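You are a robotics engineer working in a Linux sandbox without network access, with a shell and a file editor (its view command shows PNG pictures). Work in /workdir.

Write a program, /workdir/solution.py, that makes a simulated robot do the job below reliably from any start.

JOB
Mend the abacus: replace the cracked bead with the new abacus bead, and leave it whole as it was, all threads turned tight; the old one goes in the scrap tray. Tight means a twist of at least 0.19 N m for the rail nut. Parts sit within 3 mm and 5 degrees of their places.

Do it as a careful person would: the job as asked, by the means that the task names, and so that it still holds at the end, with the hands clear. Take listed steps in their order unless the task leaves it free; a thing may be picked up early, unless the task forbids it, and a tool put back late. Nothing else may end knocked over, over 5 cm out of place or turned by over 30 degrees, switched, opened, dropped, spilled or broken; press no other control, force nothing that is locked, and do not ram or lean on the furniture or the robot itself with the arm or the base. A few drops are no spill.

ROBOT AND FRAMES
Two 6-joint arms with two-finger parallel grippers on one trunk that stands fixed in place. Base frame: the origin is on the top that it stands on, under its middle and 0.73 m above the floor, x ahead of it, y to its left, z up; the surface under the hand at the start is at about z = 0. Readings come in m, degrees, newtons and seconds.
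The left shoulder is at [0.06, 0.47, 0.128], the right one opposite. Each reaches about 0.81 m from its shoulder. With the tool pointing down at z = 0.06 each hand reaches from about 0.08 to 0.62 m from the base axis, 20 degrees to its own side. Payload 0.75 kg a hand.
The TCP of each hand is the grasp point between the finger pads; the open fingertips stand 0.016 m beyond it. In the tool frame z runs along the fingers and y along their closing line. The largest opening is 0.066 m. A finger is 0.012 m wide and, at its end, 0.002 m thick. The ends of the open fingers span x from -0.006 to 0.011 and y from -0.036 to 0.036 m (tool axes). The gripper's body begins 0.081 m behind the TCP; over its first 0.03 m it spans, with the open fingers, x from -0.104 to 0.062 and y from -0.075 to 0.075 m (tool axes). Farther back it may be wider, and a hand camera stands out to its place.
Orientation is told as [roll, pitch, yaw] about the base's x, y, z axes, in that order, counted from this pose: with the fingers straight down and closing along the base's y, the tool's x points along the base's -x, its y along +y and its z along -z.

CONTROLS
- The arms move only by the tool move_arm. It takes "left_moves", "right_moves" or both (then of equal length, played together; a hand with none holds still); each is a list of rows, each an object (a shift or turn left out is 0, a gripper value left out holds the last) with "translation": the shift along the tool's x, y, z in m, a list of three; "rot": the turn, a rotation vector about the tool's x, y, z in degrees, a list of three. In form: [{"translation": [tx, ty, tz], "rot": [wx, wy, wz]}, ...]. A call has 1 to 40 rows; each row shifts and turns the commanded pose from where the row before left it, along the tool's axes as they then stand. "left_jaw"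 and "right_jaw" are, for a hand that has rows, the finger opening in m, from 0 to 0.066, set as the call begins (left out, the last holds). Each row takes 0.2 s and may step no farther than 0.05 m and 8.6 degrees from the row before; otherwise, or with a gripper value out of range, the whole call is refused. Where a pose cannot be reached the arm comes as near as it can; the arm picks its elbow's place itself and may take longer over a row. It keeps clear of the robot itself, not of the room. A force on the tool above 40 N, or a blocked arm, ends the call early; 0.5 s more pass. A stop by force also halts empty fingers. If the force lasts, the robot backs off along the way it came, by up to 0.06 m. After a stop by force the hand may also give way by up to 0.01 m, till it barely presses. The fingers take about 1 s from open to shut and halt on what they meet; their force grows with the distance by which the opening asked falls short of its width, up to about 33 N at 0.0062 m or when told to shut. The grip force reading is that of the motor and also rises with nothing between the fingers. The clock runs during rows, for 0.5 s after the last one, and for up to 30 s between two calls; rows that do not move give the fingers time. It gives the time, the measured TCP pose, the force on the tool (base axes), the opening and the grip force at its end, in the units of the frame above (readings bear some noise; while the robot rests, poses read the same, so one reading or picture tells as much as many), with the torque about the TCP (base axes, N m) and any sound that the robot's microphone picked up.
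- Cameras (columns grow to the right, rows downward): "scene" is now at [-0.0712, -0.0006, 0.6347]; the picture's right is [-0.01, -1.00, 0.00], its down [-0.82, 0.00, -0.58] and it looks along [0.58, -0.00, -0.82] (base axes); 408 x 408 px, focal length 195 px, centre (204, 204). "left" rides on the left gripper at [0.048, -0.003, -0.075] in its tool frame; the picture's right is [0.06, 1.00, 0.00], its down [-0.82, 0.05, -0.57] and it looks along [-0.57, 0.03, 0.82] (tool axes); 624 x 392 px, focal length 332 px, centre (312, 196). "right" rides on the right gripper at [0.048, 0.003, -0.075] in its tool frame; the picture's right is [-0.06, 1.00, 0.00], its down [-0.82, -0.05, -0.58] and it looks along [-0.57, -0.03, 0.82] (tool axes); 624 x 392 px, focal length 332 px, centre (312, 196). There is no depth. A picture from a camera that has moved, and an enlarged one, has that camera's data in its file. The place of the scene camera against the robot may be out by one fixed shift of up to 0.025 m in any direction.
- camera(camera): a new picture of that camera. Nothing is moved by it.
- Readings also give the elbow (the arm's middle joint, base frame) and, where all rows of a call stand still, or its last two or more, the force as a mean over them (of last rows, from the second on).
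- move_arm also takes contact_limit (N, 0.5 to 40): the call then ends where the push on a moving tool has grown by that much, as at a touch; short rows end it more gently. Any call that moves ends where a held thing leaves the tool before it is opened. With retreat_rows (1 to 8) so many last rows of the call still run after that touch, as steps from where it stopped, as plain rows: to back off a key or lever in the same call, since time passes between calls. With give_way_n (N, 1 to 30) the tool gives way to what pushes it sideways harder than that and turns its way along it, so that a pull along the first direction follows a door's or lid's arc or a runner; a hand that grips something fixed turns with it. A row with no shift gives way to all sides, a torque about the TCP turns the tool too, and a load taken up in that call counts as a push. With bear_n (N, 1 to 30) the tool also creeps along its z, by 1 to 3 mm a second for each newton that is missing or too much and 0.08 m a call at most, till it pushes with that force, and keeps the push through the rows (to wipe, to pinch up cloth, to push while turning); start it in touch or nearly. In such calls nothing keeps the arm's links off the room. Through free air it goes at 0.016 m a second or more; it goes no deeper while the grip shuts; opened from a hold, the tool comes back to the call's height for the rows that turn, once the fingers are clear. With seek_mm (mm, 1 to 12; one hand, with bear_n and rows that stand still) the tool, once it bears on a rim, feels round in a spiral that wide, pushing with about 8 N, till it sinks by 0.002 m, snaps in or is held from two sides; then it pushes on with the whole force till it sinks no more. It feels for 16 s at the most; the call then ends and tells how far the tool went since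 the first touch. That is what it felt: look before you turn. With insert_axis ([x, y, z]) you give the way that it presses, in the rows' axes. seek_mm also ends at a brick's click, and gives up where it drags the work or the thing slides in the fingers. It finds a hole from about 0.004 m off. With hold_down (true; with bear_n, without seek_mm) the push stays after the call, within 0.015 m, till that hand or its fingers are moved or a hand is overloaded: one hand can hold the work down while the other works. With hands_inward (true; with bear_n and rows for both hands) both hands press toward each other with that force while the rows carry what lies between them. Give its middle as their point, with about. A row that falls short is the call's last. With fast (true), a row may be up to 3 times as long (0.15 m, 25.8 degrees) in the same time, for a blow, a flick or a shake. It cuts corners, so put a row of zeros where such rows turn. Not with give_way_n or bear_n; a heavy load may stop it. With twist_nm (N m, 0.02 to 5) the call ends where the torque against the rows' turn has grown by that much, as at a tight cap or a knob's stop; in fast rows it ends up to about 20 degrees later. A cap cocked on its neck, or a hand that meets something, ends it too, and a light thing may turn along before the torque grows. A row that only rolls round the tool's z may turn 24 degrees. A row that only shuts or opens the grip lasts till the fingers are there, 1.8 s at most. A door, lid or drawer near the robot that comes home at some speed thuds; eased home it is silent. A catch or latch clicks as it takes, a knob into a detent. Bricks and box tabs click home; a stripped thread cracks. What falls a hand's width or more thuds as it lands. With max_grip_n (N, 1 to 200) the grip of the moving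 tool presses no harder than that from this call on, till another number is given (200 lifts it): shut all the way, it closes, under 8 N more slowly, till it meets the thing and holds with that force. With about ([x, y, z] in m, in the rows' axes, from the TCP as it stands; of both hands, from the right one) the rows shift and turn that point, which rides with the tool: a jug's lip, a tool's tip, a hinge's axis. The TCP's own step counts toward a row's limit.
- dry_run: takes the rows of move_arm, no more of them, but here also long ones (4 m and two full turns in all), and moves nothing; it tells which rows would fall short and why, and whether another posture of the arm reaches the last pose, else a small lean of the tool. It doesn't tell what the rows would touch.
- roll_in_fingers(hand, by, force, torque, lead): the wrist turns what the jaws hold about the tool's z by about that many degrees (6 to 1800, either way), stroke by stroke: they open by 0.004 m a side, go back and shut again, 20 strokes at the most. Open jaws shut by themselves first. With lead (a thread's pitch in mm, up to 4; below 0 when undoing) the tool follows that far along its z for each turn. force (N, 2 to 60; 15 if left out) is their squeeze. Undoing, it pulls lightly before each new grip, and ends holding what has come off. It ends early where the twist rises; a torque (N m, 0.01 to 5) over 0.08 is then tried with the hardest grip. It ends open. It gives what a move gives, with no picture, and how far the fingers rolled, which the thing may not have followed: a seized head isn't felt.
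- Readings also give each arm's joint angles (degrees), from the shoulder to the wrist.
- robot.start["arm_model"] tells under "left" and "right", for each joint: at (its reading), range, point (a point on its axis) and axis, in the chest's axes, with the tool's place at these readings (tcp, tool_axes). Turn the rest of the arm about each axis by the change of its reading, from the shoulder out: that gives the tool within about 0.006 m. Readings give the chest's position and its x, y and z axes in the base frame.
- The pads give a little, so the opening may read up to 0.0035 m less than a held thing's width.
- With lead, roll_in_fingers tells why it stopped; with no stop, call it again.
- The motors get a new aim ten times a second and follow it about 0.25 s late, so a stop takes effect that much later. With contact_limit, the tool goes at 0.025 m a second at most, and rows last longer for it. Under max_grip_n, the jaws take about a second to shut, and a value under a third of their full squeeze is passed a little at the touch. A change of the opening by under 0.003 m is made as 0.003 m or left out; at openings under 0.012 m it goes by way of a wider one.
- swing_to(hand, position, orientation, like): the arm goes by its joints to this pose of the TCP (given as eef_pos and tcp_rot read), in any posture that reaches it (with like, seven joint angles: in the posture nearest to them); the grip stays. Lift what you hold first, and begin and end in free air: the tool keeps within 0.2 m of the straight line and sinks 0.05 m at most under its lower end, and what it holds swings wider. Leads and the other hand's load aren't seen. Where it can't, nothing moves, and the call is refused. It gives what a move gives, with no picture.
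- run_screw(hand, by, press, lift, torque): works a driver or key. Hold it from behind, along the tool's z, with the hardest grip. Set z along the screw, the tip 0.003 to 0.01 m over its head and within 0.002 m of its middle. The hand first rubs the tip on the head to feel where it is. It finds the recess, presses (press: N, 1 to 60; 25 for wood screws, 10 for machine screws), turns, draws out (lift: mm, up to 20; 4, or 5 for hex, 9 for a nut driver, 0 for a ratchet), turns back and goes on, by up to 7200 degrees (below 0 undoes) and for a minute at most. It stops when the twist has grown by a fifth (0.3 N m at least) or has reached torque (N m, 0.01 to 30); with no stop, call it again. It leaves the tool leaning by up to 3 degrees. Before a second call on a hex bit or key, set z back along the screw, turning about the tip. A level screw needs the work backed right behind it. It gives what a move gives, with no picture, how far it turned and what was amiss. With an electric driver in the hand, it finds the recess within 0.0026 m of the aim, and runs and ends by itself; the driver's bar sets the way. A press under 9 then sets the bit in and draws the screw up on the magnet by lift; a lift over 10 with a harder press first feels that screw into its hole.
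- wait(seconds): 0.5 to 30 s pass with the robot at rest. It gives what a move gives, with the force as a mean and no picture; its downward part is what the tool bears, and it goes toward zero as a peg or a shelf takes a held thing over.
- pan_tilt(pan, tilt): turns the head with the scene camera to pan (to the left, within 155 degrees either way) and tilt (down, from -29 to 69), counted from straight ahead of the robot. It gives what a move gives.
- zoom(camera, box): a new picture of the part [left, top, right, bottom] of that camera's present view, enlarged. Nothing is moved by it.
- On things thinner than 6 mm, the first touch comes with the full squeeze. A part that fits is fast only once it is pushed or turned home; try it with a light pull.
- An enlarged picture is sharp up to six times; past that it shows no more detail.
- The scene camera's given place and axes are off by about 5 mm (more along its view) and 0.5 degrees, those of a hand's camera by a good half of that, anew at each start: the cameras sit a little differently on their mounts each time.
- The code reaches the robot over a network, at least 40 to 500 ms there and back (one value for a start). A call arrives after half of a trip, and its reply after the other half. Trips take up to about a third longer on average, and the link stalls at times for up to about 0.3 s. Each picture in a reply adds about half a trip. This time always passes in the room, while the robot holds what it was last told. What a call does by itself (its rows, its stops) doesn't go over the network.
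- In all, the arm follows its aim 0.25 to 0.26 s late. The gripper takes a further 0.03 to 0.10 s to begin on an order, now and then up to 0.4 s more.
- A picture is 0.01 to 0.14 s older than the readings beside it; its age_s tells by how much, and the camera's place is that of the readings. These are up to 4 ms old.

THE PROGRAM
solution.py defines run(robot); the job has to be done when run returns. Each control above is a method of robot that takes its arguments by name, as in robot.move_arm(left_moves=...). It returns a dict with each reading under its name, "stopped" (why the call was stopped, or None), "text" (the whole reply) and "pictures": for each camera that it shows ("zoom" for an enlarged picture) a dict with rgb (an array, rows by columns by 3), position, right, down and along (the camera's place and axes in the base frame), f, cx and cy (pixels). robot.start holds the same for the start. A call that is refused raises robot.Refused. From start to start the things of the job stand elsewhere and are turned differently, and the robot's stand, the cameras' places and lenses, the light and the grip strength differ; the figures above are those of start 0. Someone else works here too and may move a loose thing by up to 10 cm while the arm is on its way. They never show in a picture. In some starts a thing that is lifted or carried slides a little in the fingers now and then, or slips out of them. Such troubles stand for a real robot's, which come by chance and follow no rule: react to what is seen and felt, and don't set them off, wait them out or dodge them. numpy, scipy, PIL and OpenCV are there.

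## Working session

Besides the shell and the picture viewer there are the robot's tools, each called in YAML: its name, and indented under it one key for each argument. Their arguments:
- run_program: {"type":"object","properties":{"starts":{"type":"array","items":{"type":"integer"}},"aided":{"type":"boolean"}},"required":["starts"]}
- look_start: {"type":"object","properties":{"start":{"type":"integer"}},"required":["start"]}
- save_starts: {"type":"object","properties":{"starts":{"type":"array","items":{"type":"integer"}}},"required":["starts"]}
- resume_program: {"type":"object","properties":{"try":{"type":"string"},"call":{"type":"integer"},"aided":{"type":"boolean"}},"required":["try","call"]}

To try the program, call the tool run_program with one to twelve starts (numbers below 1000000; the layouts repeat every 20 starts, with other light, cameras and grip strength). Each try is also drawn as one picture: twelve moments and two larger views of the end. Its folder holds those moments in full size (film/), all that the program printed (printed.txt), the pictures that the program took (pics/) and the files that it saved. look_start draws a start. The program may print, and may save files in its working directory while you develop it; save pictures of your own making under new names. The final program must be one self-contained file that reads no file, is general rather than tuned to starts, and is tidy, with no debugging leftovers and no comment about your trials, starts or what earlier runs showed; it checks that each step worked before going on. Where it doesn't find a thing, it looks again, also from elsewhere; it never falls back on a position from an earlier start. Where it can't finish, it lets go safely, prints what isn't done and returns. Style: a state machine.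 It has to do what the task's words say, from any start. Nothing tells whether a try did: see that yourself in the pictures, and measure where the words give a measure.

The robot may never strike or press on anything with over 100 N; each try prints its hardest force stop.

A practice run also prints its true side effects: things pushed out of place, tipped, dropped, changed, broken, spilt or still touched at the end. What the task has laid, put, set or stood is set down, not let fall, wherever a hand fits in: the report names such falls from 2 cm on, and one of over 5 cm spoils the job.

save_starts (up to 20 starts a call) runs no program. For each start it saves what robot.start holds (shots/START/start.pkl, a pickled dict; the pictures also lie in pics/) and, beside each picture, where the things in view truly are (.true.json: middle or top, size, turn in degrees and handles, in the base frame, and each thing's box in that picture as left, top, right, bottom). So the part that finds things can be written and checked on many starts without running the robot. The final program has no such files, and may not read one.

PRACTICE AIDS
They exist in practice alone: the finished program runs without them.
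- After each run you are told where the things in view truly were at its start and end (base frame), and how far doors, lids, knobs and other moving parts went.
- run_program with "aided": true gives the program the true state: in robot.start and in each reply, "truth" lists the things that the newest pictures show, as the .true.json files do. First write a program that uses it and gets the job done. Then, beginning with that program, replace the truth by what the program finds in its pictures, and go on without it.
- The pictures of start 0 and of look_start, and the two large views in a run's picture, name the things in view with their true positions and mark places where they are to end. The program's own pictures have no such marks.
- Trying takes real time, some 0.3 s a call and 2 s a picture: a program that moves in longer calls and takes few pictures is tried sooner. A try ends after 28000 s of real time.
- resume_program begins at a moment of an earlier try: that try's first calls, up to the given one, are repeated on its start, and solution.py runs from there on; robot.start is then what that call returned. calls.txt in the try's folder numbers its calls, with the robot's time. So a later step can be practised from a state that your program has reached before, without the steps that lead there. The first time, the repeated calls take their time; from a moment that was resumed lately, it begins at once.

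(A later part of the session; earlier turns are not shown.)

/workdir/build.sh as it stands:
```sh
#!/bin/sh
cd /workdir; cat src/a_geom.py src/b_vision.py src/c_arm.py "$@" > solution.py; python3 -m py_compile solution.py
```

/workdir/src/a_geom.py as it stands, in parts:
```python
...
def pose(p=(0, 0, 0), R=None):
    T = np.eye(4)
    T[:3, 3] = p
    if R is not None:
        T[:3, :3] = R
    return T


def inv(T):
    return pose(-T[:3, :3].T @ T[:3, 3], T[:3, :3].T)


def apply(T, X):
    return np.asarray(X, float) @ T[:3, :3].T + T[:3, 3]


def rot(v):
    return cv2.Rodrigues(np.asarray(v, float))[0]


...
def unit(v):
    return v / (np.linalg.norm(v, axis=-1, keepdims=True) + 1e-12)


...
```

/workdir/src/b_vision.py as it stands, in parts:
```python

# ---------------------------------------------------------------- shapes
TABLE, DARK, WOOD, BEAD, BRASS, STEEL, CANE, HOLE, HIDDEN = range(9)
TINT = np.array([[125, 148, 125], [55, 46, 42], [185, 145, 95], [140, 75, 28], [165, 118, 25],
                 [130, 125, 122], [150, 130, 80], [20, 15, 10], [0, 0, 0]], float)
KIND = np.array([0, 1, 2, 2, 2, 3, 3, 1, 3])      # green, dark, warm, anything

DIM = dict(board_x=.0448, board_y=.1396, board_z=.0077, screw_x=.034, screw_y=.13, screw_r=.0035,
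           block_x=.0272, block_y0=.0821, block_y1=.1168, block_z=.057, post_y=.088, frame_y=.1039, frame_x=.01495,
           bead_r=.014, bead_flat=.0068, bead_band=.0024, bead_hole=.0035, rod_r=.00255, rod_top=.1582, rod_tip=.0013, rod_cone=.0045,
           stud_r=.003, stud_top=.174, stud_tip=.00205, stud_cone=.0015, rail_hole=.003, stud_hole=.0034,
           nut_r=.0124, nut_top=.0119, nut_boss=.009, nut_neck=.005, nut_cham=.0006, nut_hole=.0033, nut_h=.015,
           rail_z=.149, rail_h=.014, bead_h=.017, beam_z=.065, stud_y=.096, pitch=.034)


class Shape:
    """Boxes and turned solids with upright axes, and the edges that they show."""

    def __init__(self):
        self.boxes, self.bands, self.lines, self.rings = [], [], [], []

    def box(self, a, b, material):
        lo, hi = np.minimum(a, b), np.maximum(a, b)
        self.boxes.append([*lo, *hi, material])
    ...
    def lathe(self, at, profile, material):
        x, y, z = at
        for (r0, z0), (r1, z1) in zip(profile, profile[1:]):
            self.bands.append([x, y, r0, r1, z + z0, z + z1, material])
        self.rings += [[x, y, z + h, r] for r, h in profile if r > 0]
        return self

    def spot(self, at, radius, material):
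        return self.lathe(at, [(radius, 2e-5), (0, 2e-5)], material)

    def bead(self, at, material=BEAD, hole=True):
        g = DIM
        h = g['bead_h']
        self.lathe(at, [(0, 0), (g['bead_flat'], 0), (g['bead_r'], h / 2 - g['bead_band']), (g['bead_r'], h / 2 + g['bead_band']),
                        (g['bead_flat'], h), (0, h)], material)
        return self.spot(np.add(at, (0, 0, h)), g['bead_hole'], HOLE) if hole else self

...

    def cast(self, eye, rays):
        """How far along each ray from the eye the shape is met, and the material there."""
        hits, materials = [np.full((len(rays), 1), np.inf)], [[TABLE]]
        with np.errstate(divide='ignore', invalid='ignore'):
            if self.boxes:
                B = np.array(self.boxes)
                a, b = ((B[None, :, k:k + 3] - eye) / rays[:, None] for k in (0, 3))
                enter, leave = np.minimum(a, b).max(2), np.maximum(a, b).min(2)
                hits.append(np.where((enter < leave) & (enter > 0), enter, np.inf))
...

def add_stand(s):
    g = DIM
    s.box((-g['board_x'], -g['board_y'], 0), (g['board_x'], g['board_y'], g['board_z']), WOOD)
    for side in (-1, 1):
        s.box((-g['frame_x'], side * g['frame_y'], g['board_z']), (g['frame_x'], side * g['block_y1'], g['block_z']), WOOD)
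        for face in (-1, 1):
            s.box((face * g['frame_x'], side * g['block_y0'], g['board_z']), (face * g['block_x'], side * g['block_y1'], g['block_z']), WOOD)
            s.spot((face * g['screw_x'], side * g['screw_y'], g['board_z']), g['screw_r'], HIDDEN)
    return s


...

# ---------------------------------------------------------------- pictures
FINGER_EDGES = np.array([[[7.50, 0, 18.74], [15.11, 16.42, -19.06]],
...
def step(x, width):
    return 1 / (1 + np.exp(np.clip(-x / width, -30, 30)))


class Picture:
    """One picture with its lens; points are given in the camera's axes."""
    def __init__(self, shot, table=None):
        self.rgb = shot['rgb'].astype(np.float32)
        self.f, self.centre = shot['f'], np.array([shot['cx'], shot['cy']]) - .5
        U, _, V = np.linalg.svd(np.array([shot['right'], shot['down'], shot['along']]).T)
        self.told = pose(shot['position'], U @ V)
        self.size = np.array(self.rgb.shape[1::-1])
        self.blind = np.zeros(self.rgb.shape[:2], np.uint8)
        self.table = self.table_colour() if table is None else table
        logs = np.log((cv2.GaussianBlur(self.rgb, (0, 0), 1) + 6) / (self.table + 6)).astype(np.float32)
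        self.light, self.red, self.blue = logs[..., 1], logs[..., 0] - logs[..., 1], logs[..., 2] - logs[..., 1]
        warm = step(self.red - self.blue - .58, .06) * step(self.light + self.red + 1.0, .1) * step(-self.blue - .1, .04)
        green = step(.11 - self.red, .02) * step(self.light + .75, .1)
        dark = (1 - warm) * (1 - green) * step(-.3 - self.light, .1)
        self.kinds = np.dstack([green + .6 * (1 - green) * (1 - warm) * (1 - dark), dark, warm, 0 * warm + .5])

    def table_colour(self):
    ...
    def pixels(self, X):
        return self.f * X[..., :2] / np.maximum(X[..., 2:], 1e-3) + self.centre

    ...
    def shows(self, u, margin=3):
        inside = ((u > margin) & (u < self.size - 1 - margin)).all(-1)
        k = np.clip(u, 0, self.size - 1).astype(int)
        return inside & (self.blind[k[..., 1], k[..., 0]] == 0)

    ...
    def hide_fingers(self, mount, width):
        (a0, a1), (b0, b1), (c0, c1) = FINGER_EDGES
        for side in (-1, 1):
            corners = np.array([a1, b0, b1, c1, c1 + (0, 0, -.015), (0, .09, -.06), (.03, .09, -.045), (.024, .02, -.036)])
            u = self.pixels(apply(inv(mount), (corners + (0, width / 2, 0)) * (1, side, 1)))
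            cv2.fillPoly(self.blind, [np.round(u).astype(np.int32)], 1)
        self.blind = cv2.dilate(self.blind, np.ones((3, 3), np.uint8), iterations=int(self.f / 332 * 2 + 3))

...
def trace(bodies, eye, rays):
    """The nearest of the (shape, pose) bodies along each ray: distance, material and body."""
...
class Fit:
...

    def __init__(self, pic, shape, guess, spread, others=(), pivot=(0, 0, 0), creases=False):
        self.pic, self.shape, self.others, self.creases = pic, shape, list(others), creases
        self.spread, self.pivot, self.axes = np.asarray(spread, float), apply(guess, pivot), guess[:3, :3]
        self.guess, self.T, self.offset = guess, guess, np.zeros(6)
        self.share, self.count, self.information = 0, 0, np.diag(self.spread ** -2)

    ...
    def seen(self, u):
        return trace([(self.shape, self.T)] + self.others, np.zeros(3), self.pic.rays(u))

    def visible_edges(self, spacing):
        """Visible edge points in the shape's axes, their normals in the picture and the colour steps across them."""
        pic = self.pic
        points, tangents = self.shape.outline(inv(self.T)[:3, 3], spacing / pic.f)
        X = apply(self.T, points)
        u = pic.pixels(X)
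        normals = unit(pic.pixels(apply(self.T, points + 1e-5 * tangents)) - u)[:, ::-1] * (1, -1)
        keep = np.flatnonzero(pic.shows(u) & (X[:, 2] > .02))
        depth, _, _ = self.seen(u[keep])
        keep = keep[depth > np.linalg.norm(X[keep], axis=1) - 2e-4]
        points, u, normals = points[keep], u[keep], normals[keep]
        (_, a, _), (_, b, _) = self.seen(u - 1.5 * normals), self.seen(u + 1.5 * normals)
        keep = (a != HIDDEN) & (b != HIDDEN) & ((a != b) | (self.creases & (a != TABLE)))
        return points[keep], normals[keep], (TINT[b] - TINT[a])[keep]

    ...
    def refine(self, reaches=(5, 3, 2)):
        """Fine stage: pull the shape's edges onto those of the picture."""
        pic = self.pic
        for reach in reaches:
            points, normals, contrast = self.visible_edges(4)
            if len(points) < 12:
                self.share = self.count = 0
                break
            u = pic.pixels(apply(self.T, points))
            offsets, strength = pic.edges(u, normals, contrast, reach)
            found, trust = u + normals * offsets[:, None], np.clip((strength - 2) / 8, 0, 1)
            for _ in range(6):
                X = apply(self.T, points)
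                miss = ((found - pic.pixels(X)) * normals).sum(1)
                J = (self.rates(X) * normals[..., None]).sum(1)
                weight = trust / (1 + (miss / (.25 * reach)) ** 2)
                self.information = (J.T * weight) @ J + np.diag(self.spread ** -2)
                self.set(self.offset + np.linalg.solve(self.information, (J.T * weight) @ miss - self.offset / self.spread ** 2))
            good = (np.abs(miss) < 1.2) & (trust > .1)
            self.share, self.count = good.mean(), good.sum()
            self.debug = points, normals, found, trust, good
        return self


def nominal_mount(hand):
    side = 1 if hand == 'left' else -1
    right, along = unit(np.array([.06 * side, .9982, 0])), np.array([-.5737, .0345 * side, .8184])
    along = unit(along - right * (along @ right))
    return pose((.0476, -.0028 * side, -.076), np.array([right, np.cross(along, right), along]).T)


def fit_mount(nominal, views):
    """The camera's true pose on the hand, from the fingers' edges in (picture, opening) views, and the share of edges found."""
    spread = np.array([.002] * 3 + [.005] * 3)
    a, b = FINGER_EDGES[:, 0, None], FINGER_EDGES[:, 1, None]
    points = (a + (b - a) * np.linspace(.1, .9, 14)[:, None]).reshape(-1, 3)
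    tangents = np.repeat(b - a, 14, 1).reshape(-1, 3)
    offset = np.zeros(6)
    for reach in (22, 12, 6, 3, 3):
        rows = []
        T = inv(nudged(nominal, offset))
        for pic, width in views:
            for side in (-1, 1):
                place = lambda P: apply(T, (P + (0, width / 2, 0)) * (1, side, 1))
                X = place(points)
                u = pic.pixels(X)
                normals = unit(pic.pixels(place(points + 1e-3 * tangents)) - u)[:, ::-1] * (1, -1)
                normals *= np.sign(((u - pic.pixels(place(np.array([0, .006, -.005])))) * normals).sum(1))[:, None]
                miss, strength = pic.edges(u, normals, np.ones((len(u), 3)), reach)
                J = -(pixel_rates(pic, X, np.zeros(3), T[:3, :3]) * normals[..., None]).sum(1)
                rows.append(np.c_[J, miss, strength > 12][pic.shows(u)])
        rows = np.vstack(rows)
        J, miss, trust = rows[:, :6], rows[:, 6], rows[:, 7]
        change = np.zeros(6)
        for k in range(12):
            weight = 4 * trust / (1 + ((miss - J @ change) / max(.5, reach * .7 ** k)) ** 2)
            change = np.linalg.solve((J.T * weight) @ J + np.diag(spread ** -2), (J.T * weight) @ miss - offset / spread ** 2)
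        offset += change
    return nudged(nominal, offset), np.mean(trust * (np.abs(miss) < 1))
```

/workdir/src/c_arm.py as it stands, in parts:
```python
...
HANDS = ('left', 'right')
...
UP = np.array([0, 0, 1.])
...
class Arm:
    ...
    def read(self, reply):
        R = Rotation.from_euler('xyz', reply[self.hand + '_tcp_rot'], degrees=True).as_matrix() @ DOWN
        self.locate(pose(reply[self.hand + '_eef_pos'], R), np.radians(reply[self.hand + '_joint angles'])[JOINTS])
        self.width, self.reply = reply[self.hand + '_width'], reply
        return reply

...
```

View /workdir/tmp/a.png

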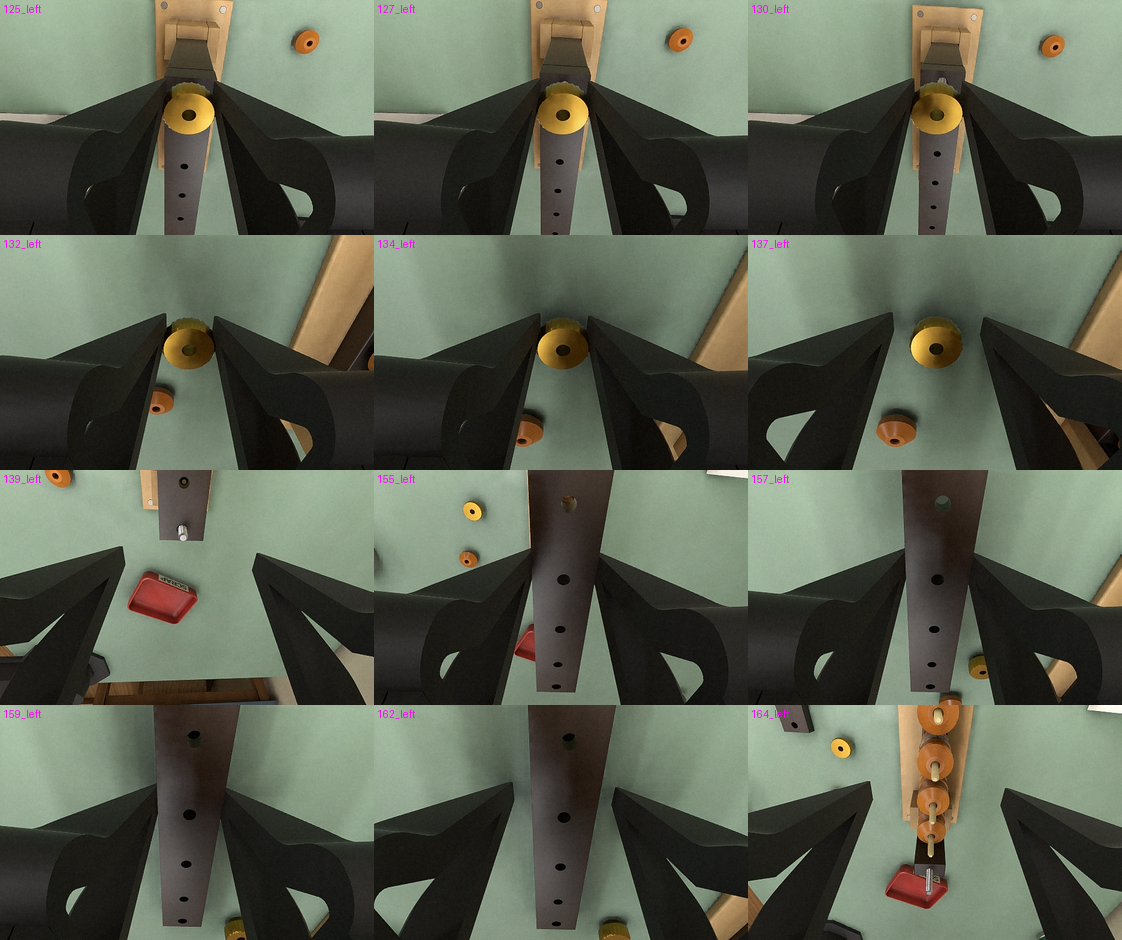

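```bash
cd /workdir && mkdir -p old && cp -r src old/src_v0 && python3 - <<'E'
s=open('src/b_vision.py').read()
head=s[:s.index("class Shape:")]
new='''

# ---------------------------------------------------------------- shapes
TABLE, DARK, WOOD, BEAD, BRASS, STEEL, CANE, GREY, HOLE, PLAIN = range(10)
TINT = np.array([[125, 148, 125], [55, 46, 42], [185, 145, 95], [140, 75, 28], [165, 118, 25],
                 [130, 125, 122], [150, 130, 80], [115, 108, 105], [20, 15, 10], [0, 0, 0]], float)
KIND = np.array([0, 1, 2, 2, 2, 3, 3, 4, 1, 3])      # green, dark, warm, anything, not green

# The abacus in its own axes: y runs along the rail, and the origin is on the table under its middle.
FRAME_X, FRAME_Y, POST_Y, BOARD_Z, BEAM_Z = .01495, .1039, .088, .0077, .065
RAIL_Z, RAIL_H, BEAD_H, NUT_H = .149, .014, .017, .015
ROD_GAP, ROD_TOP, STUD_Y, STUD_TOP = .034, .1582, .096, .174
RODS, LEVELS = range(-2, 3), range(4)


'''
s=s.replace(head,new)
a=s.index("    def bead(self"); b=s.index("    def cast(self")
s=s[:a]+'''    def bead(self, at, material=BEAD):
        self.lathe(at, [(0, 0), (.0068, 0), (.014, .0061), (.014, .0109), (.0068, BEAD_H), (0, BEAD_H)], material)
        return self.spot(np.add(at, (0, 0, BEAD_H)), .0035, HOLE)

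    def cracked(self, at):
        return self.bead(at, GREY)

    def nut(self, at):
        self.lathe(at, [(0, 0), (.009, 0), (.009, .005), (.0124, .005), (.0124, .0144), (.0119, NUT_H), (0, NUT_H)], BRASS)
        return self.spot(np.add(at, (0, 0, NUT_H)), .0033, HOLE)

    def rail(self, at):
        top, half = np.add(at, (0, 0, RAIL_H)), np.array([FRAME_X, FRAME_Y, 0])
        self.box(np.subtract(at, half), top + half, DARK)
        for rod in RODS:
            self.spot(top + (0, rod * ROD_GAP, 0), .003, HOLE)
        for side in (-1, 1):
            self.spot(top + (0, side * STUD_Y, 0), .0034, HOLE)
        return self

    def stand(self):
        self.box((-.0448, -.1396, 0), (.0448, .1396, BOARD_Z), WOOD)
        for side in (-1, 1):
            self.box((-FRAME_X, side * FRAME_Y, BOARD_Z), (FRAME_X, side * .1168, .057), WOOD)
            for face in (-1, 1):
                self.box((face * FRAME_X, side * .0821, BOARD_Z), (face * .0272, side * .1168, .057), WOOD)
                self.spot((face * .034, side * .13, BOARD_Z), .0035, PLAIN)
        return self

    def frame(self, parts):
        """The frame with its rods and studs, and the given parts at their places on it."""
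        self.box((-FRAME_X, -POST_Y, BOARD_Z), (FRAME_X, POST_Y, .024), DARK)
        self.box((-.012, -POST_Y, .053), (.012, POST_Y, BEAM_Z), PLAIN)
        for side in (-1, 1):
            self.box((-FRAME_X, side * POST_Y, BOARD_Z), (FRAME_X, side * FRAME_Y, RAIL_Z), DARK)
            self.lathe((0, side * STUD_Y, 0), [(.003, RAIL_Z), (.003, STUD_TOP - .0015), (.00205, STUD_TOP), (0, STUD_TOP)], STEEL)
        for rod in RODS:
            self.lathe((0, rod * ROD_GAP, 0), [(.00255, .024), (.00255, ROD_TOP - .0045), (.0013, ROD_TOP), (0, ROD_TOP)], CANE)
            self.bead((0, rod * ROD_GAP, .024))
        for part in parts:
            getattr(self, part.kind)(part.home + (0, 0, part.rise))
        return self

'''+s[b:]
a=s.index("def add_stand"); b=s.index("# ---------------------------------------------------------------- pictures")
s=s[:a]+s[b:]
s=s.replace("(a != HIDDEN) & (b != HIDDEN) & ((a != b) | (self.creases & (a != TABLE)))","(a != PLAIN) & (b != PLAIN) & (a != b)").replace(", creases=False","").replace("self.pic, self.shape, self.others, self.creases = pic, shape, list(others), creases","self.pic, self.shape, self.others = pic, shape, list(others)")
s=s.replace('''        warm = step(self.red - self.blue - .58, .06) * step(self.light + self.red + 1.0, .1) * step(-self.blue - .1, .04)
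        green = step(.11 - self.red, .02) * step(self.light + .75, .1)
        dark = (1 - warm) * (1 - green) * step(-.3 - self.light, .1)
        self.kinds = np.dstack([green + .6 * (1 - green) * (1 - warm) * (1 - dark), dark, warm, 0 * warm + .5])
''','''        self.green = step(.11 - self.red, .02) * step(self.light + 1, .1)
        self.scarlet = step(self.red - .65, .05) * step(self.blue + .15, .04) * step(self.light + self.red + .7, .1)
        warm = step(self.red - self.blue - .52, .06) * step(self.light + self.red + 1, .1) * step(-self.blue - .1, .04)
        other = (1 - self.green) * (1 - warm)
        dark = other * (1 - self.scarlet) * step(-.3 - self.light, .1)
        self.kinds = np.dstack([self.green + .6 * (other - dark), dark, warm, 0 * warm + .5, other * (1 - self.scarlet)])
''')
a=s.index("def nominal_mount"); b=s.index("def fit_mount")
nm=s[a:b]; s=s[:a]+s[b:]
s=s.replace("            self.debug = points, normals, found, trust, good\n","")
open('src/b_vision.py','w').write(s)
open('tmp/nm.py','w').write(nm)
E
cat > src/d_room.py <<'E'


# ---------------------------------------------------------------- the table from above
CELL = .002
XY = np.array([-.06, -.56]) + CELL * np.stack(np.meshgrid(np.arange(380), np.arange(560), indexing='ij'), -1)
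BULK = [(.046, .141, .008), (.028, .118, .057), (.016, .109, .178)]      # half sizes and heights of the abacus
TRAY, TRAY_FLOOR, TRAY_H = np.array([.052, .042]), .004, .026
TALL = .28                                                               # the height given to any big thing on the table


def cells(X):
    k = np.clip(np.round((X[..., :2] - XY[0, 0]) / CELL).astype(int), 0, np.array(XY.shape[:2]) - 1)
    return k[..., 0], k[..., 1]


def level(xy, yaw=0, z=0):
    return pose((xy[0], xy[1], z), rot(UP * yaw))


def patch(T, half):
    return (np.abs((XY - T[:2, 3]) @ T[:2, :2]) <= half[:2]).all(-1)


def distances(mask):
    return cv2.distanceTransform((~mask).astype(np.uint8), cv2.DIST_L2, 5) * CELL


class TopView:
    """What a picture shows of a level plane, cell by cell; the (shape, pose) bodies hide what lies behind them."""

    def __init__(self, pic, eye, bodies, height=0):
        X = apply(inv(eye), np.dstack([XY, np.full(XY.shape[:2], height)]))
        u = pic.pixels(X).astype(np.float32)
        self.height, self.seen = height, pic.shows(u) & (X[..., 2] > .02)
        if bodies:
            self.seen[self.seen] = np.isinf(trace([(shape, inv(eye) @ T) for shape, T in bodies], np.zeros(3), unit(X[self.seen]))[0])
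        self.green, self.scarlet, self.light, self.red, self.blue = (
            cv2.remap(m, u[..., 0], u[..., 1], cv2.INTER_LINEAR) for m in (pic.green, pic.scarlet, pic.light, pic.red, pic.blue))

    def match(self, thing, half, rim, yaws, least):
        """(score, pose) wherever a disc or a rectangle of `thing` cells lies amid a rim of others, the best first."""
        signs = ((2 * thing - 1) * self.seen).astype(np.float32)
        n = int((np.linalg.norm(half) + rim[1]) / CELL) + 1
        grid = CELL * np.stack(np.meshgrid(np.arange(-n, n + 1), np.arange(-n, n + 1), indexing='ij'), -1)
        scores = []
        for yaw in yaws:
            out = np.linalg.norm(grid, axis=2) - half if np.isscalar(half) else (np.abs(grid @ rot(UP * yaw)[:2, :2]) - half).max(2)
            inside, around = out <= 0, (out > rim[0]) & (out <= rim[1])
            scores.append(cv2.filter2D(signs, -1, (inside / inside.sum() - around / around.sum()) / 2, borderType=cv2.BORDER_CONSTANT))
        best, found = np.max(scores, 0), []
        while best.max() > least:
            at = np.unravel_index(best.argmax(), best.shape)
            near = np.linalg.norm(XY - XY[at], axis=2) < np.max(half) + .008
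            weights = np.clip(best - best[at] + .05, 0, None) * near
            middle = np.tensordot(weights, XY, 2) / weights.sum()
            found.append((best[at], level(middle, yaws[np.argmax([score[at] for score in scores])])))
            best[near] = 0
        return found

    def discs(self):
        """The kinds and poses of the beads and nuts in view."""
        found = []
        for _, T in self.match((1 - self.green) * (1 - self.scarlet), .011, (.009, .016), [0], .6):
            on = self.seen & (np.linalg.norm(XY - T[:2, 3], axis=2) < .01)
            light, red, blue = (np.median(m[on]) for m in (self.light, self.red, self.blue))
            if blue < -.25:
                found.append(('bead' if red > .2 - .45 * blue else 'nut', T))
            elif light > -.8:
                found.append(('cracked', T))
        return found

    def rails(self):
        dark = (1 - self.green) * (1 - self.scarlet) * (self.blue > -.2)
        return [('rail', T) for _, T in self.match(dark, (FRAME_X - .002, FRAME_Y), (.012, .022), np.radians(np.arange(0, 180, 4)), .6)]

    def trays(self):
        return [T for _, T in self.match(self.scarlet, TRAY - .002, (.006, .02), np.radians(np.arange(0, 180, 6)), .55)]
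E
cat > tmp/t2.py <<'E'
import pickle,glob,json,time,sys
exec(''.join(open(f).read() for f in sorted(glob.glob('src/[a-e]_*.py')))+open('tmp/nm.py').read())
from PIL import Image
np.set_printoptions(precision=3,suppress=True,linewidth=200)
def load(f):
    c=json.load(open(f[:-4]+'.json')); c['rgb']=np.array(Image.open(f).convert('RGB')); return c
def tile(ims,cols,out='tmp/a.png',sc=1):
    ims=[cv2.resize(np.ascontiguousarray(i),None,fx=sc,fy=sc,interpolation=cv2.INTER_AREA) for i in ims]
    h=max(i.shape[0] for i in ims); w=max(i.shape[1] for i in ims); W=np.zeros((h*((len(ims)+cols-1)//cols),w*cols,3),np.uint8)
    for k,i in enumerate(ims): W[k//cols*h:k//cols*h+i.shape[0],k%cols*w:k%cols*w+i.shape[1]]=i
    Image.fromarray(W).save(out)
E
cat > tmp/c.py <<'E'
exec(open('tmp/t2.py').read())
def show(v,found):
    for _,T in v.match((1 - v.green) * (1 - v.scarlet), .011, (.009, .016), [0], .5):
        on = v.seen & (np.linalg.norm(XY - T[:2, 3], axis=2) < .01)
        print('    %.2f'%_,T[:2,3],np.array([np.median(m[on]) for m in (v.light, v.red, v.blue)]),end='')
for d in ['008_start0','008_start4','009_start6','009_start10','009_start3','009_start18','009_start13']:
  for f in sorted(glob.glob(f'runs/{d}/pics/*.png')):
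    h=f[:-4].split('_')[-1]
    if h=='zoom' and d[:3]=='008': continue
    if d[:3]=='008' and int(f.split('/')[-1][:3])<105: continue
    pic=Picture(load(f))
    if h in HANDS: pic.hide_fingers(nominal_mount(h),.066)
    v=TopView(pic,pic.told,[],.009); D=v.discs()
    if D: print(d,f.split('/')[-1][:-4],[k for k,T in D],end=''); show(v,D); print()
E
time python3 tmp/c.py | cut -c1-230
```

```text
008_start0 125_left ['bead']    0.99 [ 0.175 -0.014] [-0.47   0.632 -0.713]
008_start0 127_left ['bead']    0.99 [ 0.175 -0.014] [-0.459  0.63  -0.699]
008_start0 130_left ['bead']    0.99 [ 0.174 -0.015] [-0.469  0.632 -0.698]    0.50 [ 0.289 -0.035] [ 0.038  0.313 -0.161]
008_start0 134_left ['nut']    0.61 [0.217 0.07 ] [-0.586  0.415 -0.791]    0.50 [ 0.206 -0.022] [-0.514  0.631 -0.563]
008_start0 137_left ['nut', 'bead', 'bead']    0.91 [0.219 0.067] [-0.58   0.425 -0.779]    0.80 [ 0.204 -0.023] [-0.404  0.629 -0.559]    0.71 [ 0.206 -0.004] [-1.002  0.525 -0.474]
008_start0 139_left ['bead']    0.76 [ 0.176 -0.028] [-0.364  0.606 -0.608]    0.59 [ 0.316 -0.088] [-0.53   0.192  0.126]    0.58 [ 0.36  -0.084] [-0.853  0.247  0.087]    0.56 [ 0.318 -0.186] [-0.682  0.158 -0.049]    0.56 [ 0.3
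008_start0 142_left ['nut']    0.99 [0.202 0.05 ] [ 0.179  0.264 -0.709]    0.65 [ 0.245 -0.02 ] [-1.322  0.174 -0.02 ]    0.56 [ 0.327 -0.223] [-0.647  0.219  0.106]    0.51 [ 0.498 -0.146] [-1.54   0.111  0.006]    0.51 [ 0.513 
008_start0 144_left ['nut', 'cracked']    1.00 [0.204 0.05 ] [ 0.035  0.377 -0.734]    0.66 [ 0.376 -0.405] [-0.275  0.152  0.095]    0.63 [0.26  0.004] [-1.616  0.316 -0.132]    0.55 [ 0.403 -0.341] [-1.045  0.251  0.04 ]    0.53
008_start0 146_left ['nut', 'cracked']    0.99 [0.204 0.05 ] [ 0.011  0.38  -0.74 ]    0.63 [ 0.376 -0.4  ] [-0.267  0.151  0.11 ]    0.55 [ 0.404 -0.342] [-1.06   0.264  0.04 ]    0.53 [ 0.375 -0.381] [-0.321  0.154  0.1  ]    0.
008_start0 149_left ['nut']    0.99 [0.204 0.049] [ 0.021  0.38  -0.737]    0.57 [ 0.331 -0.368] [-0.809  0.237  0.058]    0.54 [ 0.404 -0.352] [-1.053  0.259  0.038]
008_start0 151_left ['nut']    1.00 [0.203 0.05 ] [ 0.053  0.369 -0.732]    0.57 [ 0.33  -0.385] [-0.786  0.227  0.061]    0.54 [ 0.406 -0.369] [-1.048  0.265  0.028]
008_start0 153_left ['nut']    0.99 [0.202 0.049] [ 0.097  0.373 -0.729]    0.57 [ 0.327 -0.42 ] [-0.781  0.24   0.079]    0.54 [ 0.41  -0.404] [-1.045  0.264  0.044]
008_start0 155_left ['nut']    1.00 [0.202 0.049] [ 0.171  0.35  -0.707]    0.57 [ 0.324 -0.477] [-0.748  0.221  0.076]    0.53 [ 0.416 -0.459] [-1.036  0.266  0.048]
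008_start0 157_left ['bead']    0.71 [ 0.214 -0.   ] [-1.186  0.49  -0.442]    0.58 [0.174 0.019] [-0.768  0.212  0.09 ]    0.50 [0.23  0.064] [-0.577  0.436 -0.73 ]
008_start0 162_left ['nut', 'cracked']    0.86 [0.23  0.082] [-0.792  0.289 -1.034]    0.73 [0.18  0.081] [-0.764  0.218  0.081]    0.60 [0.164 0.223] [-1.348  0.36  -0.058]    0.51 [0.095 0.047] [-1.668  0.131 -0.052]    0.50 [0.
008_start0 164_left ['nut', 'cracked', 'cracked']    0.99 [0.202 0.049] [ 0.153  0.364 -0.731]    0.73 [0.149 0.076] [-0.597  0.238  0.084]    0.73 [ 0.355 -0.263] [-0.295  0.194  0.089]    0.51 [ 0.15  -0.542] [-1.603  0.054  0.0
008_start0 170_left ['cracked']    0.67 [0.433 0.188] [-0.236  0.157  0.125]    0.53 [ 0.308 -0.053] [ 0.031  0.317 -0.174]    0.52 [ 0.339 -0.079] [-0.12   0.344 -0.229]    0.52 [0.411 0.13 ] [-0.369  0.259 -0.236]    0.52 [0.4  
008_start4 114_right ['nut']    0.68 [ 0.17  -0.097] [-0.726  0.404 -0.85 ]    0.53 [ 0.247 -0.105] [ 0.014  0.337 -0.226]
008_start4 116_right ['nut', 'bead']    0.87 [ 0.168 -0.094] [-0.557  0.411 -0.791]    0.67 [ 0.129 -0.025] [-0.39   0.606 -0.534]    0.52 [ 0.247 -0.105] [ 0.034  0.336 -0.224]
008_start4 118_right ['nut', 'bead', 'nut']    0.99 [0.17  0.178] [-0.195  0.367 -0.635]    0.85 [ 0.135 -0.028] [-0.517  0.617 -0.669]    0.85 [ 0.173 -0.096] [ 0.071  0.337 -0.663]    0.55 [0.262 0.381] [-0.799  0.266  0.04 ]   
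008_start4 123_left ['bead']    0.99 [ 0.105 -0.033] [-0.491  0.602 -0.641]    0.65 [ 0.371 -0.095] [-1.255  0.145  0.032]    0.64 [ 0.188 -0.102] [-1.323  0.162 -0.044]    0.58 [ 0.256 -0.297] [-0.732  0.233  0.092]    0.54 [ 0.3
008_start4 128_left ['bead', 'cracked']    0.98 [ 0.106 -0.036] [-0.516  0.618 -0.666]    0.70 [ 0.297 -0.483] [0.003 0.157 0.102]    0.61 [ 0.358 -0.07 ] [-1.547  0.233  0.038]    0.60 [ 0.203 -0.078] [-1.607  0.357 -0.185]    0.
008_start4 130_left ['bead', 'cracked']    0.98 [ 0.106 -0.036] [-0.519  0.614 -0.65 ]    0.72 [ 0.297 -0.485] [-0.073  0.161  0.081]    0.59 [ 0.256 -0.438] [-0.793  0.265  0.045]    0.57 [ 0.296 -0.466] [0.04  0.153 0.109]    0.
008_start4 133_left ['bead']    0.99 [ 0.105 -0.035] [-0.515  0.617 -0.652]    0.59 [ 0.253 -0.466] [-0.786  0.27   0.043]    0.55 [ 0.328 -0.452] [-0.95   0.281  0.013]
008_start4 135_left ['bead']    0.99 [ 0.105 -0.035] [-0.509  0.613 -0.681]    0.59 [ 0.252 -0.473] [-0.78   0.263  0.041]    0.55 [ 0.329 -0.46 ] [-0.957  0.277  0.013]
008_start4 137_left ['bead']    0.99 [ 0.105 -0.035] [-0.509  0.611 -0.666]    0.58 [ 0.246 -0.507] [-0.758  0.258  0.053]    0.54 [ 0.329 -0.493] [-0.942  0.283  0.025]
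008_start4 139_left ['bead']    0.99 [ 0.105 -0.033] [-0.479  0.603 -0.645]    0.53 [ 0.334 -0.533] [-0.925  0.28   0.017]
008_start4 146_left ['cracked']    0.71 [ 0.481 -0.025] [-0.746  0.276  0.021]    0.56 [0.474 0.128] [-1.164  0.319  0.   ]
008_start4 148_left ['cracked']    0.60 [ 0.481 -0.025] [-0.701  0.282  0.034]    0.56 [0.475 0.132] [-0.964  0.305  0.041]
008_start4 150_left ['bead', 'cracked']    0.99 [ 0.106 -0.034] [-0.485  0.606 -0.662]    0.72 [0.457 0.008] [-0.892  0.282 -0.026]    0.63 [ 0.287 -0.348] [-0.042  0.151  0.08 ]    0.54 [ 0.262 -0.279] [-0.869  0.217  0.111]    0
008_start4 154_left ['nut']    0.78 [ 0.153 -0.115] [ 0.279  0.165 -0.291]    0.71 [0.437 0.184] [-0.846  0.282  0.007]    0.70 [0.452 0.011] [-0.904  0.281 -0.026]    0.61 [0.358 0.142] [-1.029  0.27  -0.017]    0.55 [0.344 0.015
008_start4 157_left ['cracked']    0.69 [0.455 0.011] [-0.911  0.28  -0.03 ]    0.67 [0.375 0.09 ] [-0.038  0.156  0.111]    0.57 [ 0.273 -0.171] [-0.136  0.346 -0.229]    0.53 [0.445 0.16 ] [-0.924  0.297 -0.006]    0.53 [0.301 0
009_start6 000_scene ['nut']    0.62 [0.372 0.29 ] [-0.491  0.375 -0.576]    0.61 [ 0.575 -0.126] [-1.5    0.118 -0.029]    0.60 [0.56  0.029] [-1.5    0.096 -0.058]    0.59 [ 0.637 -0.041] [-0.553  0.138  0.16 ]    0.59 [0.374 0.
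009_start6 007_scene ['nut']    0.62 [0.376 0.289] [-0.428  0.377 -0.562]    0.59 [0.379 0.007] [-0.435  0.378 -0.546]    0.53 [0.206 0.237] [-0.096  0.311 -0.194]    0.53 [ 0.208 -0.028] [-0.112  0.299 -0.175]
009_start6 008_zoom ['nut', 'nut']    0.66 [0.376 0.289] [-0.452  0.421 -0.719]    0.63 [0.379 0.007] [-0.42   0.423 -0.723]    0.57 [ 0.208 -0.027] [-0.095  0.315 -0.174]    0.56 [0.205 0.237] [-0.092  0.326 -0.205]
009_start6 009_zoom ['nut', 'nut']    0.69 [0.374 0.287] [-0.422  0.467 -0.888]    0.64 [0.377 0.007] [-0.395  0.459 -0.868]    0.58 [ 0.208 -0.027] [-0.014  0.33  -0.196]    0.58 [0.206 0.237] [-0.029  0.348 -0.223]    0.50 [ 0.2
009_start6 012_right ['bead']    0.64 [0.33  0.288] [-0.477  0.596 -0.495]    0.58 [ 0.199 -0.017] [-0.103  0.323 -0.181]    0.58 [ 0.267 -0.016] [-0.408  0.37  -0.247]    0.51 [0.384 0.111] [0.112 0.163 0.083]
009_start6 015_left ['bead']    0.73 [0.336 0.269] [-0.488  0.6   -0.441]    0.58 [0.279 0.238] [-0.258  0.37  -0.233]    0.57 [0.213 0.237] [ 0.048  0.334 -0.161]
009_start6 017_left ['bead']    0.80 [0.34  0.255] [-0.488  0.63  -0.583]    0.52 [ 0.322 -0.256] [-0.465  0.435 -0.685]    0.52 [0.326 0.182] [-0.526  0.475 -0.897]    0.52 [ 0.246 -0.117] [-0.372  0.172  0.   ]
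009_start6 020_left ['cracked']    0.64 [ 0.215 -0.026] [-0.052  0.327 -0.173]    0.55 [0.321 0.263] [-1.187  0.165 -0.028]    0.53 [0.215 0.23 ] [-0.218  0.37  -0.212]    0.51 [ 0.375 -0.087] [-0.907  0.288  0.025]
009_start6 022_left ['cracked', 'nut']    0.64 [ 0.278 -0.097] [-0.455  0.16  -0.003]    0.63 [ 0.208 -0.231] [ 0.231  0.358 -0.516]    0.52 [ 0.686 -0.122] [0.378 0.172 0.1  ]    0.51 [ 0.279 -0.55 ] [-1.007  0.37  -0.256]    0.5
009_start10 000_left ['bead']    0.78 [ 0.454 -0.023] [-0.565  0.573 -0.429]    0.58 [0.379 0.218] [-0.284  0.349 -0.256]
009_start10 000_right ['bead']    0.99 [0.449 0.009] [-0.503  0.602 -0.585]    0.59 [ 0.371 -0.019] [-0.209  0.33  -0.22 ]    0.53 [0.42  0.175] [-0.341  0.165  0.049]
009_start10 009_zoom ['nut']    0.63 [0.516 0.017] [-0.413  0.39  -0.69 ]    0.58 [0.457 0.004] [-0.446  0.465 -0.269]    0.55 [ 0.305 -0.02 ] [-0.15   0.309 -0.174]    0.55 [0.306 0.242] [-0.14   0.318 -0.212]
009_start10 010_zoom ['nut']    0.67 [0.514 0.016] [-0.371  0.433 -0.877]    0.59 [0.458 0.006] [-0.499  0.54  -0.364]    0.58 [ 0.306 -0.02 ] [-0.026  0.323 -0.184]    0.58 [0.306 0.242] [-0.068  0.335 -0.219]    0.54 [0.597 0.14
009_start10 011_right ['cracked']    0.66 [ 0.291 -0.028] [-0.035  0.293 -0.16 ]
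009_start10 019_left ['bead']    0.75 [ 0.465 -0.028] [-0.465  0.581 -0.583]    0.56 [0.379 0.215] [-0.268  0.344 -0.262]    0.52 [ 0.437 -0.276] [-0.414  0.423 -0.752]
009_start10 024_left ['bead', 'nut']    0.99 [ 0.459 -0.017] [-0.446  0.582 -0.563]    0.60 [ 0.304 -0.23 ] [ 0.208  0.242 -0.442]    0.54 [ 0.313 -0.185] [-1.453  0.35  -0.145]    0.50 [ 0.316 -0.159] [-0.64   0.216  0.089]
009_start3 000_left ['bead']    1.00 [0.304 0.063] [-0.398  0.583 -0.525]
009_start3 000_scene ['bead', 'nut']    0.93 [0.276 0.017] [-0.472  0.498 -0.4  ]    0.64 [0.316 0.359] [-0.488  0.352 -0.547]    0.57 [0.317 0.079] [-0.398  0.355 -0.593]    0.54 [0.161 0.031] [-0.144  0.293 -0.148]    0.53 [0.16
009_start3 007_scene ['bead', 'nut']    0.92 [0.277 0.016] [-0.429  0.484 -0.384]    0.63 [0.316 0.364] [-0.485  0.363 -0.558]    0.55 [0.317 0.085] [-0.393  0.346 -0.551]    0.54 [0.162 0.03 ] [-0.122  0.292 -0.161]    0.54 [0.16
009_start3 008_zoom ['bead', 'nut', 'nut']    0.99 [0.278 0.016] [-0.458  0.564 -0.501]    0.68 [0.315 0.364] [-0.47   0.415 -0.722]    0.62 [0.315 0.084] [-0.388  0.4   -0.683]    0.57 [0.165 0.294] [-0.09   0.31  -0.191]    0.57
009_start3 009_zoom ['bead', 'nut']    0.98 [0.277 0.019] [-0.401  0.605 -0.599]    0.63 [0.314 0.083] [-0.352  0.434 -0.857]    0.59 [0.165 0.293] [ 0.011  0.333 -0.192]    0.59 [0.163 0.031] [ 0.029  0.319 -0.165]    0.53 [0.231
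009_start3 012_right ['bead', 'nut']    1.00 [ 0.271 -0.031] [-0.486  0.607 -0.594]    0.60 [0.24  0.451] [-0.53   0.414 -0.617]    0.58 [ 0.161 -0.017] [-0.016  0.309 -0.132]    0.58 [ 0.228 -0.018] [-0.443  0.356 -0.24 ]
009_start3 015_left ['bead']    0.86 [0.296 0.077] [-0.343  0.566 -0.438]    0.58 [0.237 0.316] [-0.208  0.34  -0.241]    0.53 [0.287 0.029] [-0.463  0.159 -0.036]
009_start3 017_left ['cracked']    0.62 [ 0.338 -0.03 ] [-0.577  0.201 -0.043]    0.55 [ 0.308 -0.161] [-0.497  0.421 -0.679]    0.53 [0.31  0.031] [-0.639  0.501 -0.316]    0.53 [0.292 0.244] [-0.551  0.458 -0.893]
009_start3 022_left ['bead']    1.00 [0.304 0.048] [-0.369  0.564 -0.474]    0.59 [ 0.207 -0.12 ] [ 0.242  0.172 -0.475]    0.59 [ 0.297 -0.003] [-0.5    0.166 -0.027]    0.59 [ 0.327 -0.009] [-0.424  0.159 -0.03 ]
009_start18 000_left ['bead', 'cracked']    0.85 [0.414 0.144] [-0.527  0.639 -0.508]    0.61 [0.311 0.289] [-0.251  0.388 -0.231]    0.55 [ 0.374 -0.017] [-0.655  0.164 -0.009]    0.55 [0.543 0.296] [0.145 0.184 0.082]    0.55 [ 
009_start18 000_scene ['bead', 'cracked']    0.66 [0.457 0.138] [-0.523  0.453 -0.31 ]    0.66 [0.544 0.011] [-1.446  0.137 -0.064]    0.65 [ 0.585 -0.072] [-0.779  0.142  0.151]    0.62 [ 0.555 -0.14 ] [-1.392  0.086 -0.066]    0
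009_start18 007_scene ['bead']    0.65 [0.458 0.138] [-0.385  0.455 -0.288]    0.59 [0.444 0.062] [-0.377  0.373 -0.542]    0.54 [0.251 0.012] [-0.159  0.311 -0.169]    0.53 [0.251 0.277] [-0.146  0.317 -0.186]    0.51 [ 0.681 -0.
009_start18 008_zoom ['bead', 'nut']    0.69 [0.456 0.138] [-0.445  0.555 -0.404]    0.63 [0.443 0.063] [-0.42   0.427 -0.638]    0.56 [0.251 0.277] [-0.2    0.334 -0.203]    0.56 [0.252 0.012] [-0.111  0.326 -0.184]    0.52 [ 0.6
009_start18 009_zoom ['bead', 'nut']    0.72 [0.455 0.138] [-0.409  0.626 -0.552]    0.64 [0.441 0.062] [-0.386  0.473 -0.858]    0.58 [0.252 0.012] [-0.003  0.341 -0.198]    0.58 [0.251 0.276] [-0.025  0.35  -0.219]    0.55 [0.56
009_start18 012_right ['bead']    0.99 [0.416 0.127] [-0.394  0.604 -0.526]    0.59 [0.144 0.486] [-0.96   0.144  0.131]    0.58 [0.292 0.018] [-0.37   0.365 -0.239]    0.57 [0.227 0.024] [-0.069  0.322 -0.181]    0.55 [0.523 0.27
009_start18 018_left ['bead']    1.00 [0.428 0.137] [-0.44   0.637 -0.583]    0.58 [ 0.388 -0.022] [-0.54   0.202 -0.01 ]    0.54 [ 0.335 -0.152] [-0.437  0.457 -0.752]    0.54 [0.392 0.249] [-0.432  0.477 -0.948]    0.52 [0.406 0
009_start18 020_left ['bead']    0.96 [0.439 0.135] [-0.409  0.631 -0.538]    0.57 [0.238 0.041] [-0.011  0.33  -0.175]    0.57 [0.379 0.319] [-1.157  0.22  -0.009]    0.52 [0.272 0.29 ] [-0.083  0.351 -0.191]
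009_start18 023_left ['bead', 'cracked', 'cracked']    1.00 [0.42  0.144] [-0.482  0.634 -0.551]    0.63 [0.289 0.043] [-0.232  0.342 -0.168]    0.61 [ 0.343 -0.017] [-0.547  0.164 -0.004]    0.59 [ 0.376 -0.019] [-0.524  0.155 -0
009_start13 000_left ['cracked']    0.65 [0.329 0.306] [-0.26   0.377 -0.219]
009_start13 000_scene ['bead']    0.91 [ 0.273 -0.081] [-0.43   0.504 -0.355]    0.56 [0.457 0.079] [-0.373  0.334 -0.485]    0.55 [ 0.333 -0.2  ] [-0.443  0.31   0.009]    0.53 [ 0.337 -0.169] [-0.452  0.322  0.003]    0.52 [0.25
009_start13 007_scene ['bead']    0.89 [ 0.275 -0.081] [-0.405  0.491 -0.349]    0.58 [ 0.338 -0.166] [-0.454  0.335 -0.005]    0.56 [0.457 0.086] [-0.399  0.336 -0.447]    0.55 [ 0.333 -0.203] [-0.387  0.307  0.005]    0.52 [0.26
009_start13 008_zoom ['bead', 'nut']    0.98 [ 0.275 -0.081] [-0.466  0.595 -0.509]    0.61 [0.456 0.086] [-0.428  0.424 -0.649]    0.55 [0.26  0.298] [-0.117  0.331 -0.209]    0.55 [0.26  0.029] [-0.159  0.317 -0.182]    0.54 [ 0
009_start13 009_zoom ['nut']    0.65 [0.455 0.085] [-0.396  0.456 -0.889]    0.58 [0.261 0.298] [-0.037  0.342 -0.219]    0.58 [0.26 0.03] [-0.005  0.327 -0.197]    0.53 [0.331 0.028] [-0.235  0.348 -0.228]
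009_start13 010_right ['bead']    0.99 [ 0.269 -0.132] [-0.382  0.587 -0.486]    0.54 [ 0.267 -0.044] [-0.067  0.313 -0.169]    0.51 [ 0.328 -0.262] [-1.096  0.343 -0.009]
009_start13 012_right ['bead']    0.63 [ 0.287 -0.092] [-0.555  0.64  -0.694]    0.58 [0.273 0.008] [-0.111  0.317 -0.193]
009_start13 017_left ['bead']    0.86 [ 0.268 -0.037] [-0.437  0.601 -0.499]    0.54 [0.416 0.263] [-0.422  0.47  -0.909]    0.53 [ 0.374 -0.123] [-0.461  0.468 -0.766]    0.52 [0.347 0.297] [-0.254  0.377 -0.236]    0.51 [0.262 0
009_start13 020_left ['bead']    0.83 [ 0.268 -0.045] [-0.392  0.602 -0.489]    0.60 [0.267 0.053] [-0.02   0.326 -0.17 ]    0.57 [0.284 0.303] [-0.06   0.344 -0.195]
real	0m14.356s
user	0m13.870s
sys	0m0.552s
```

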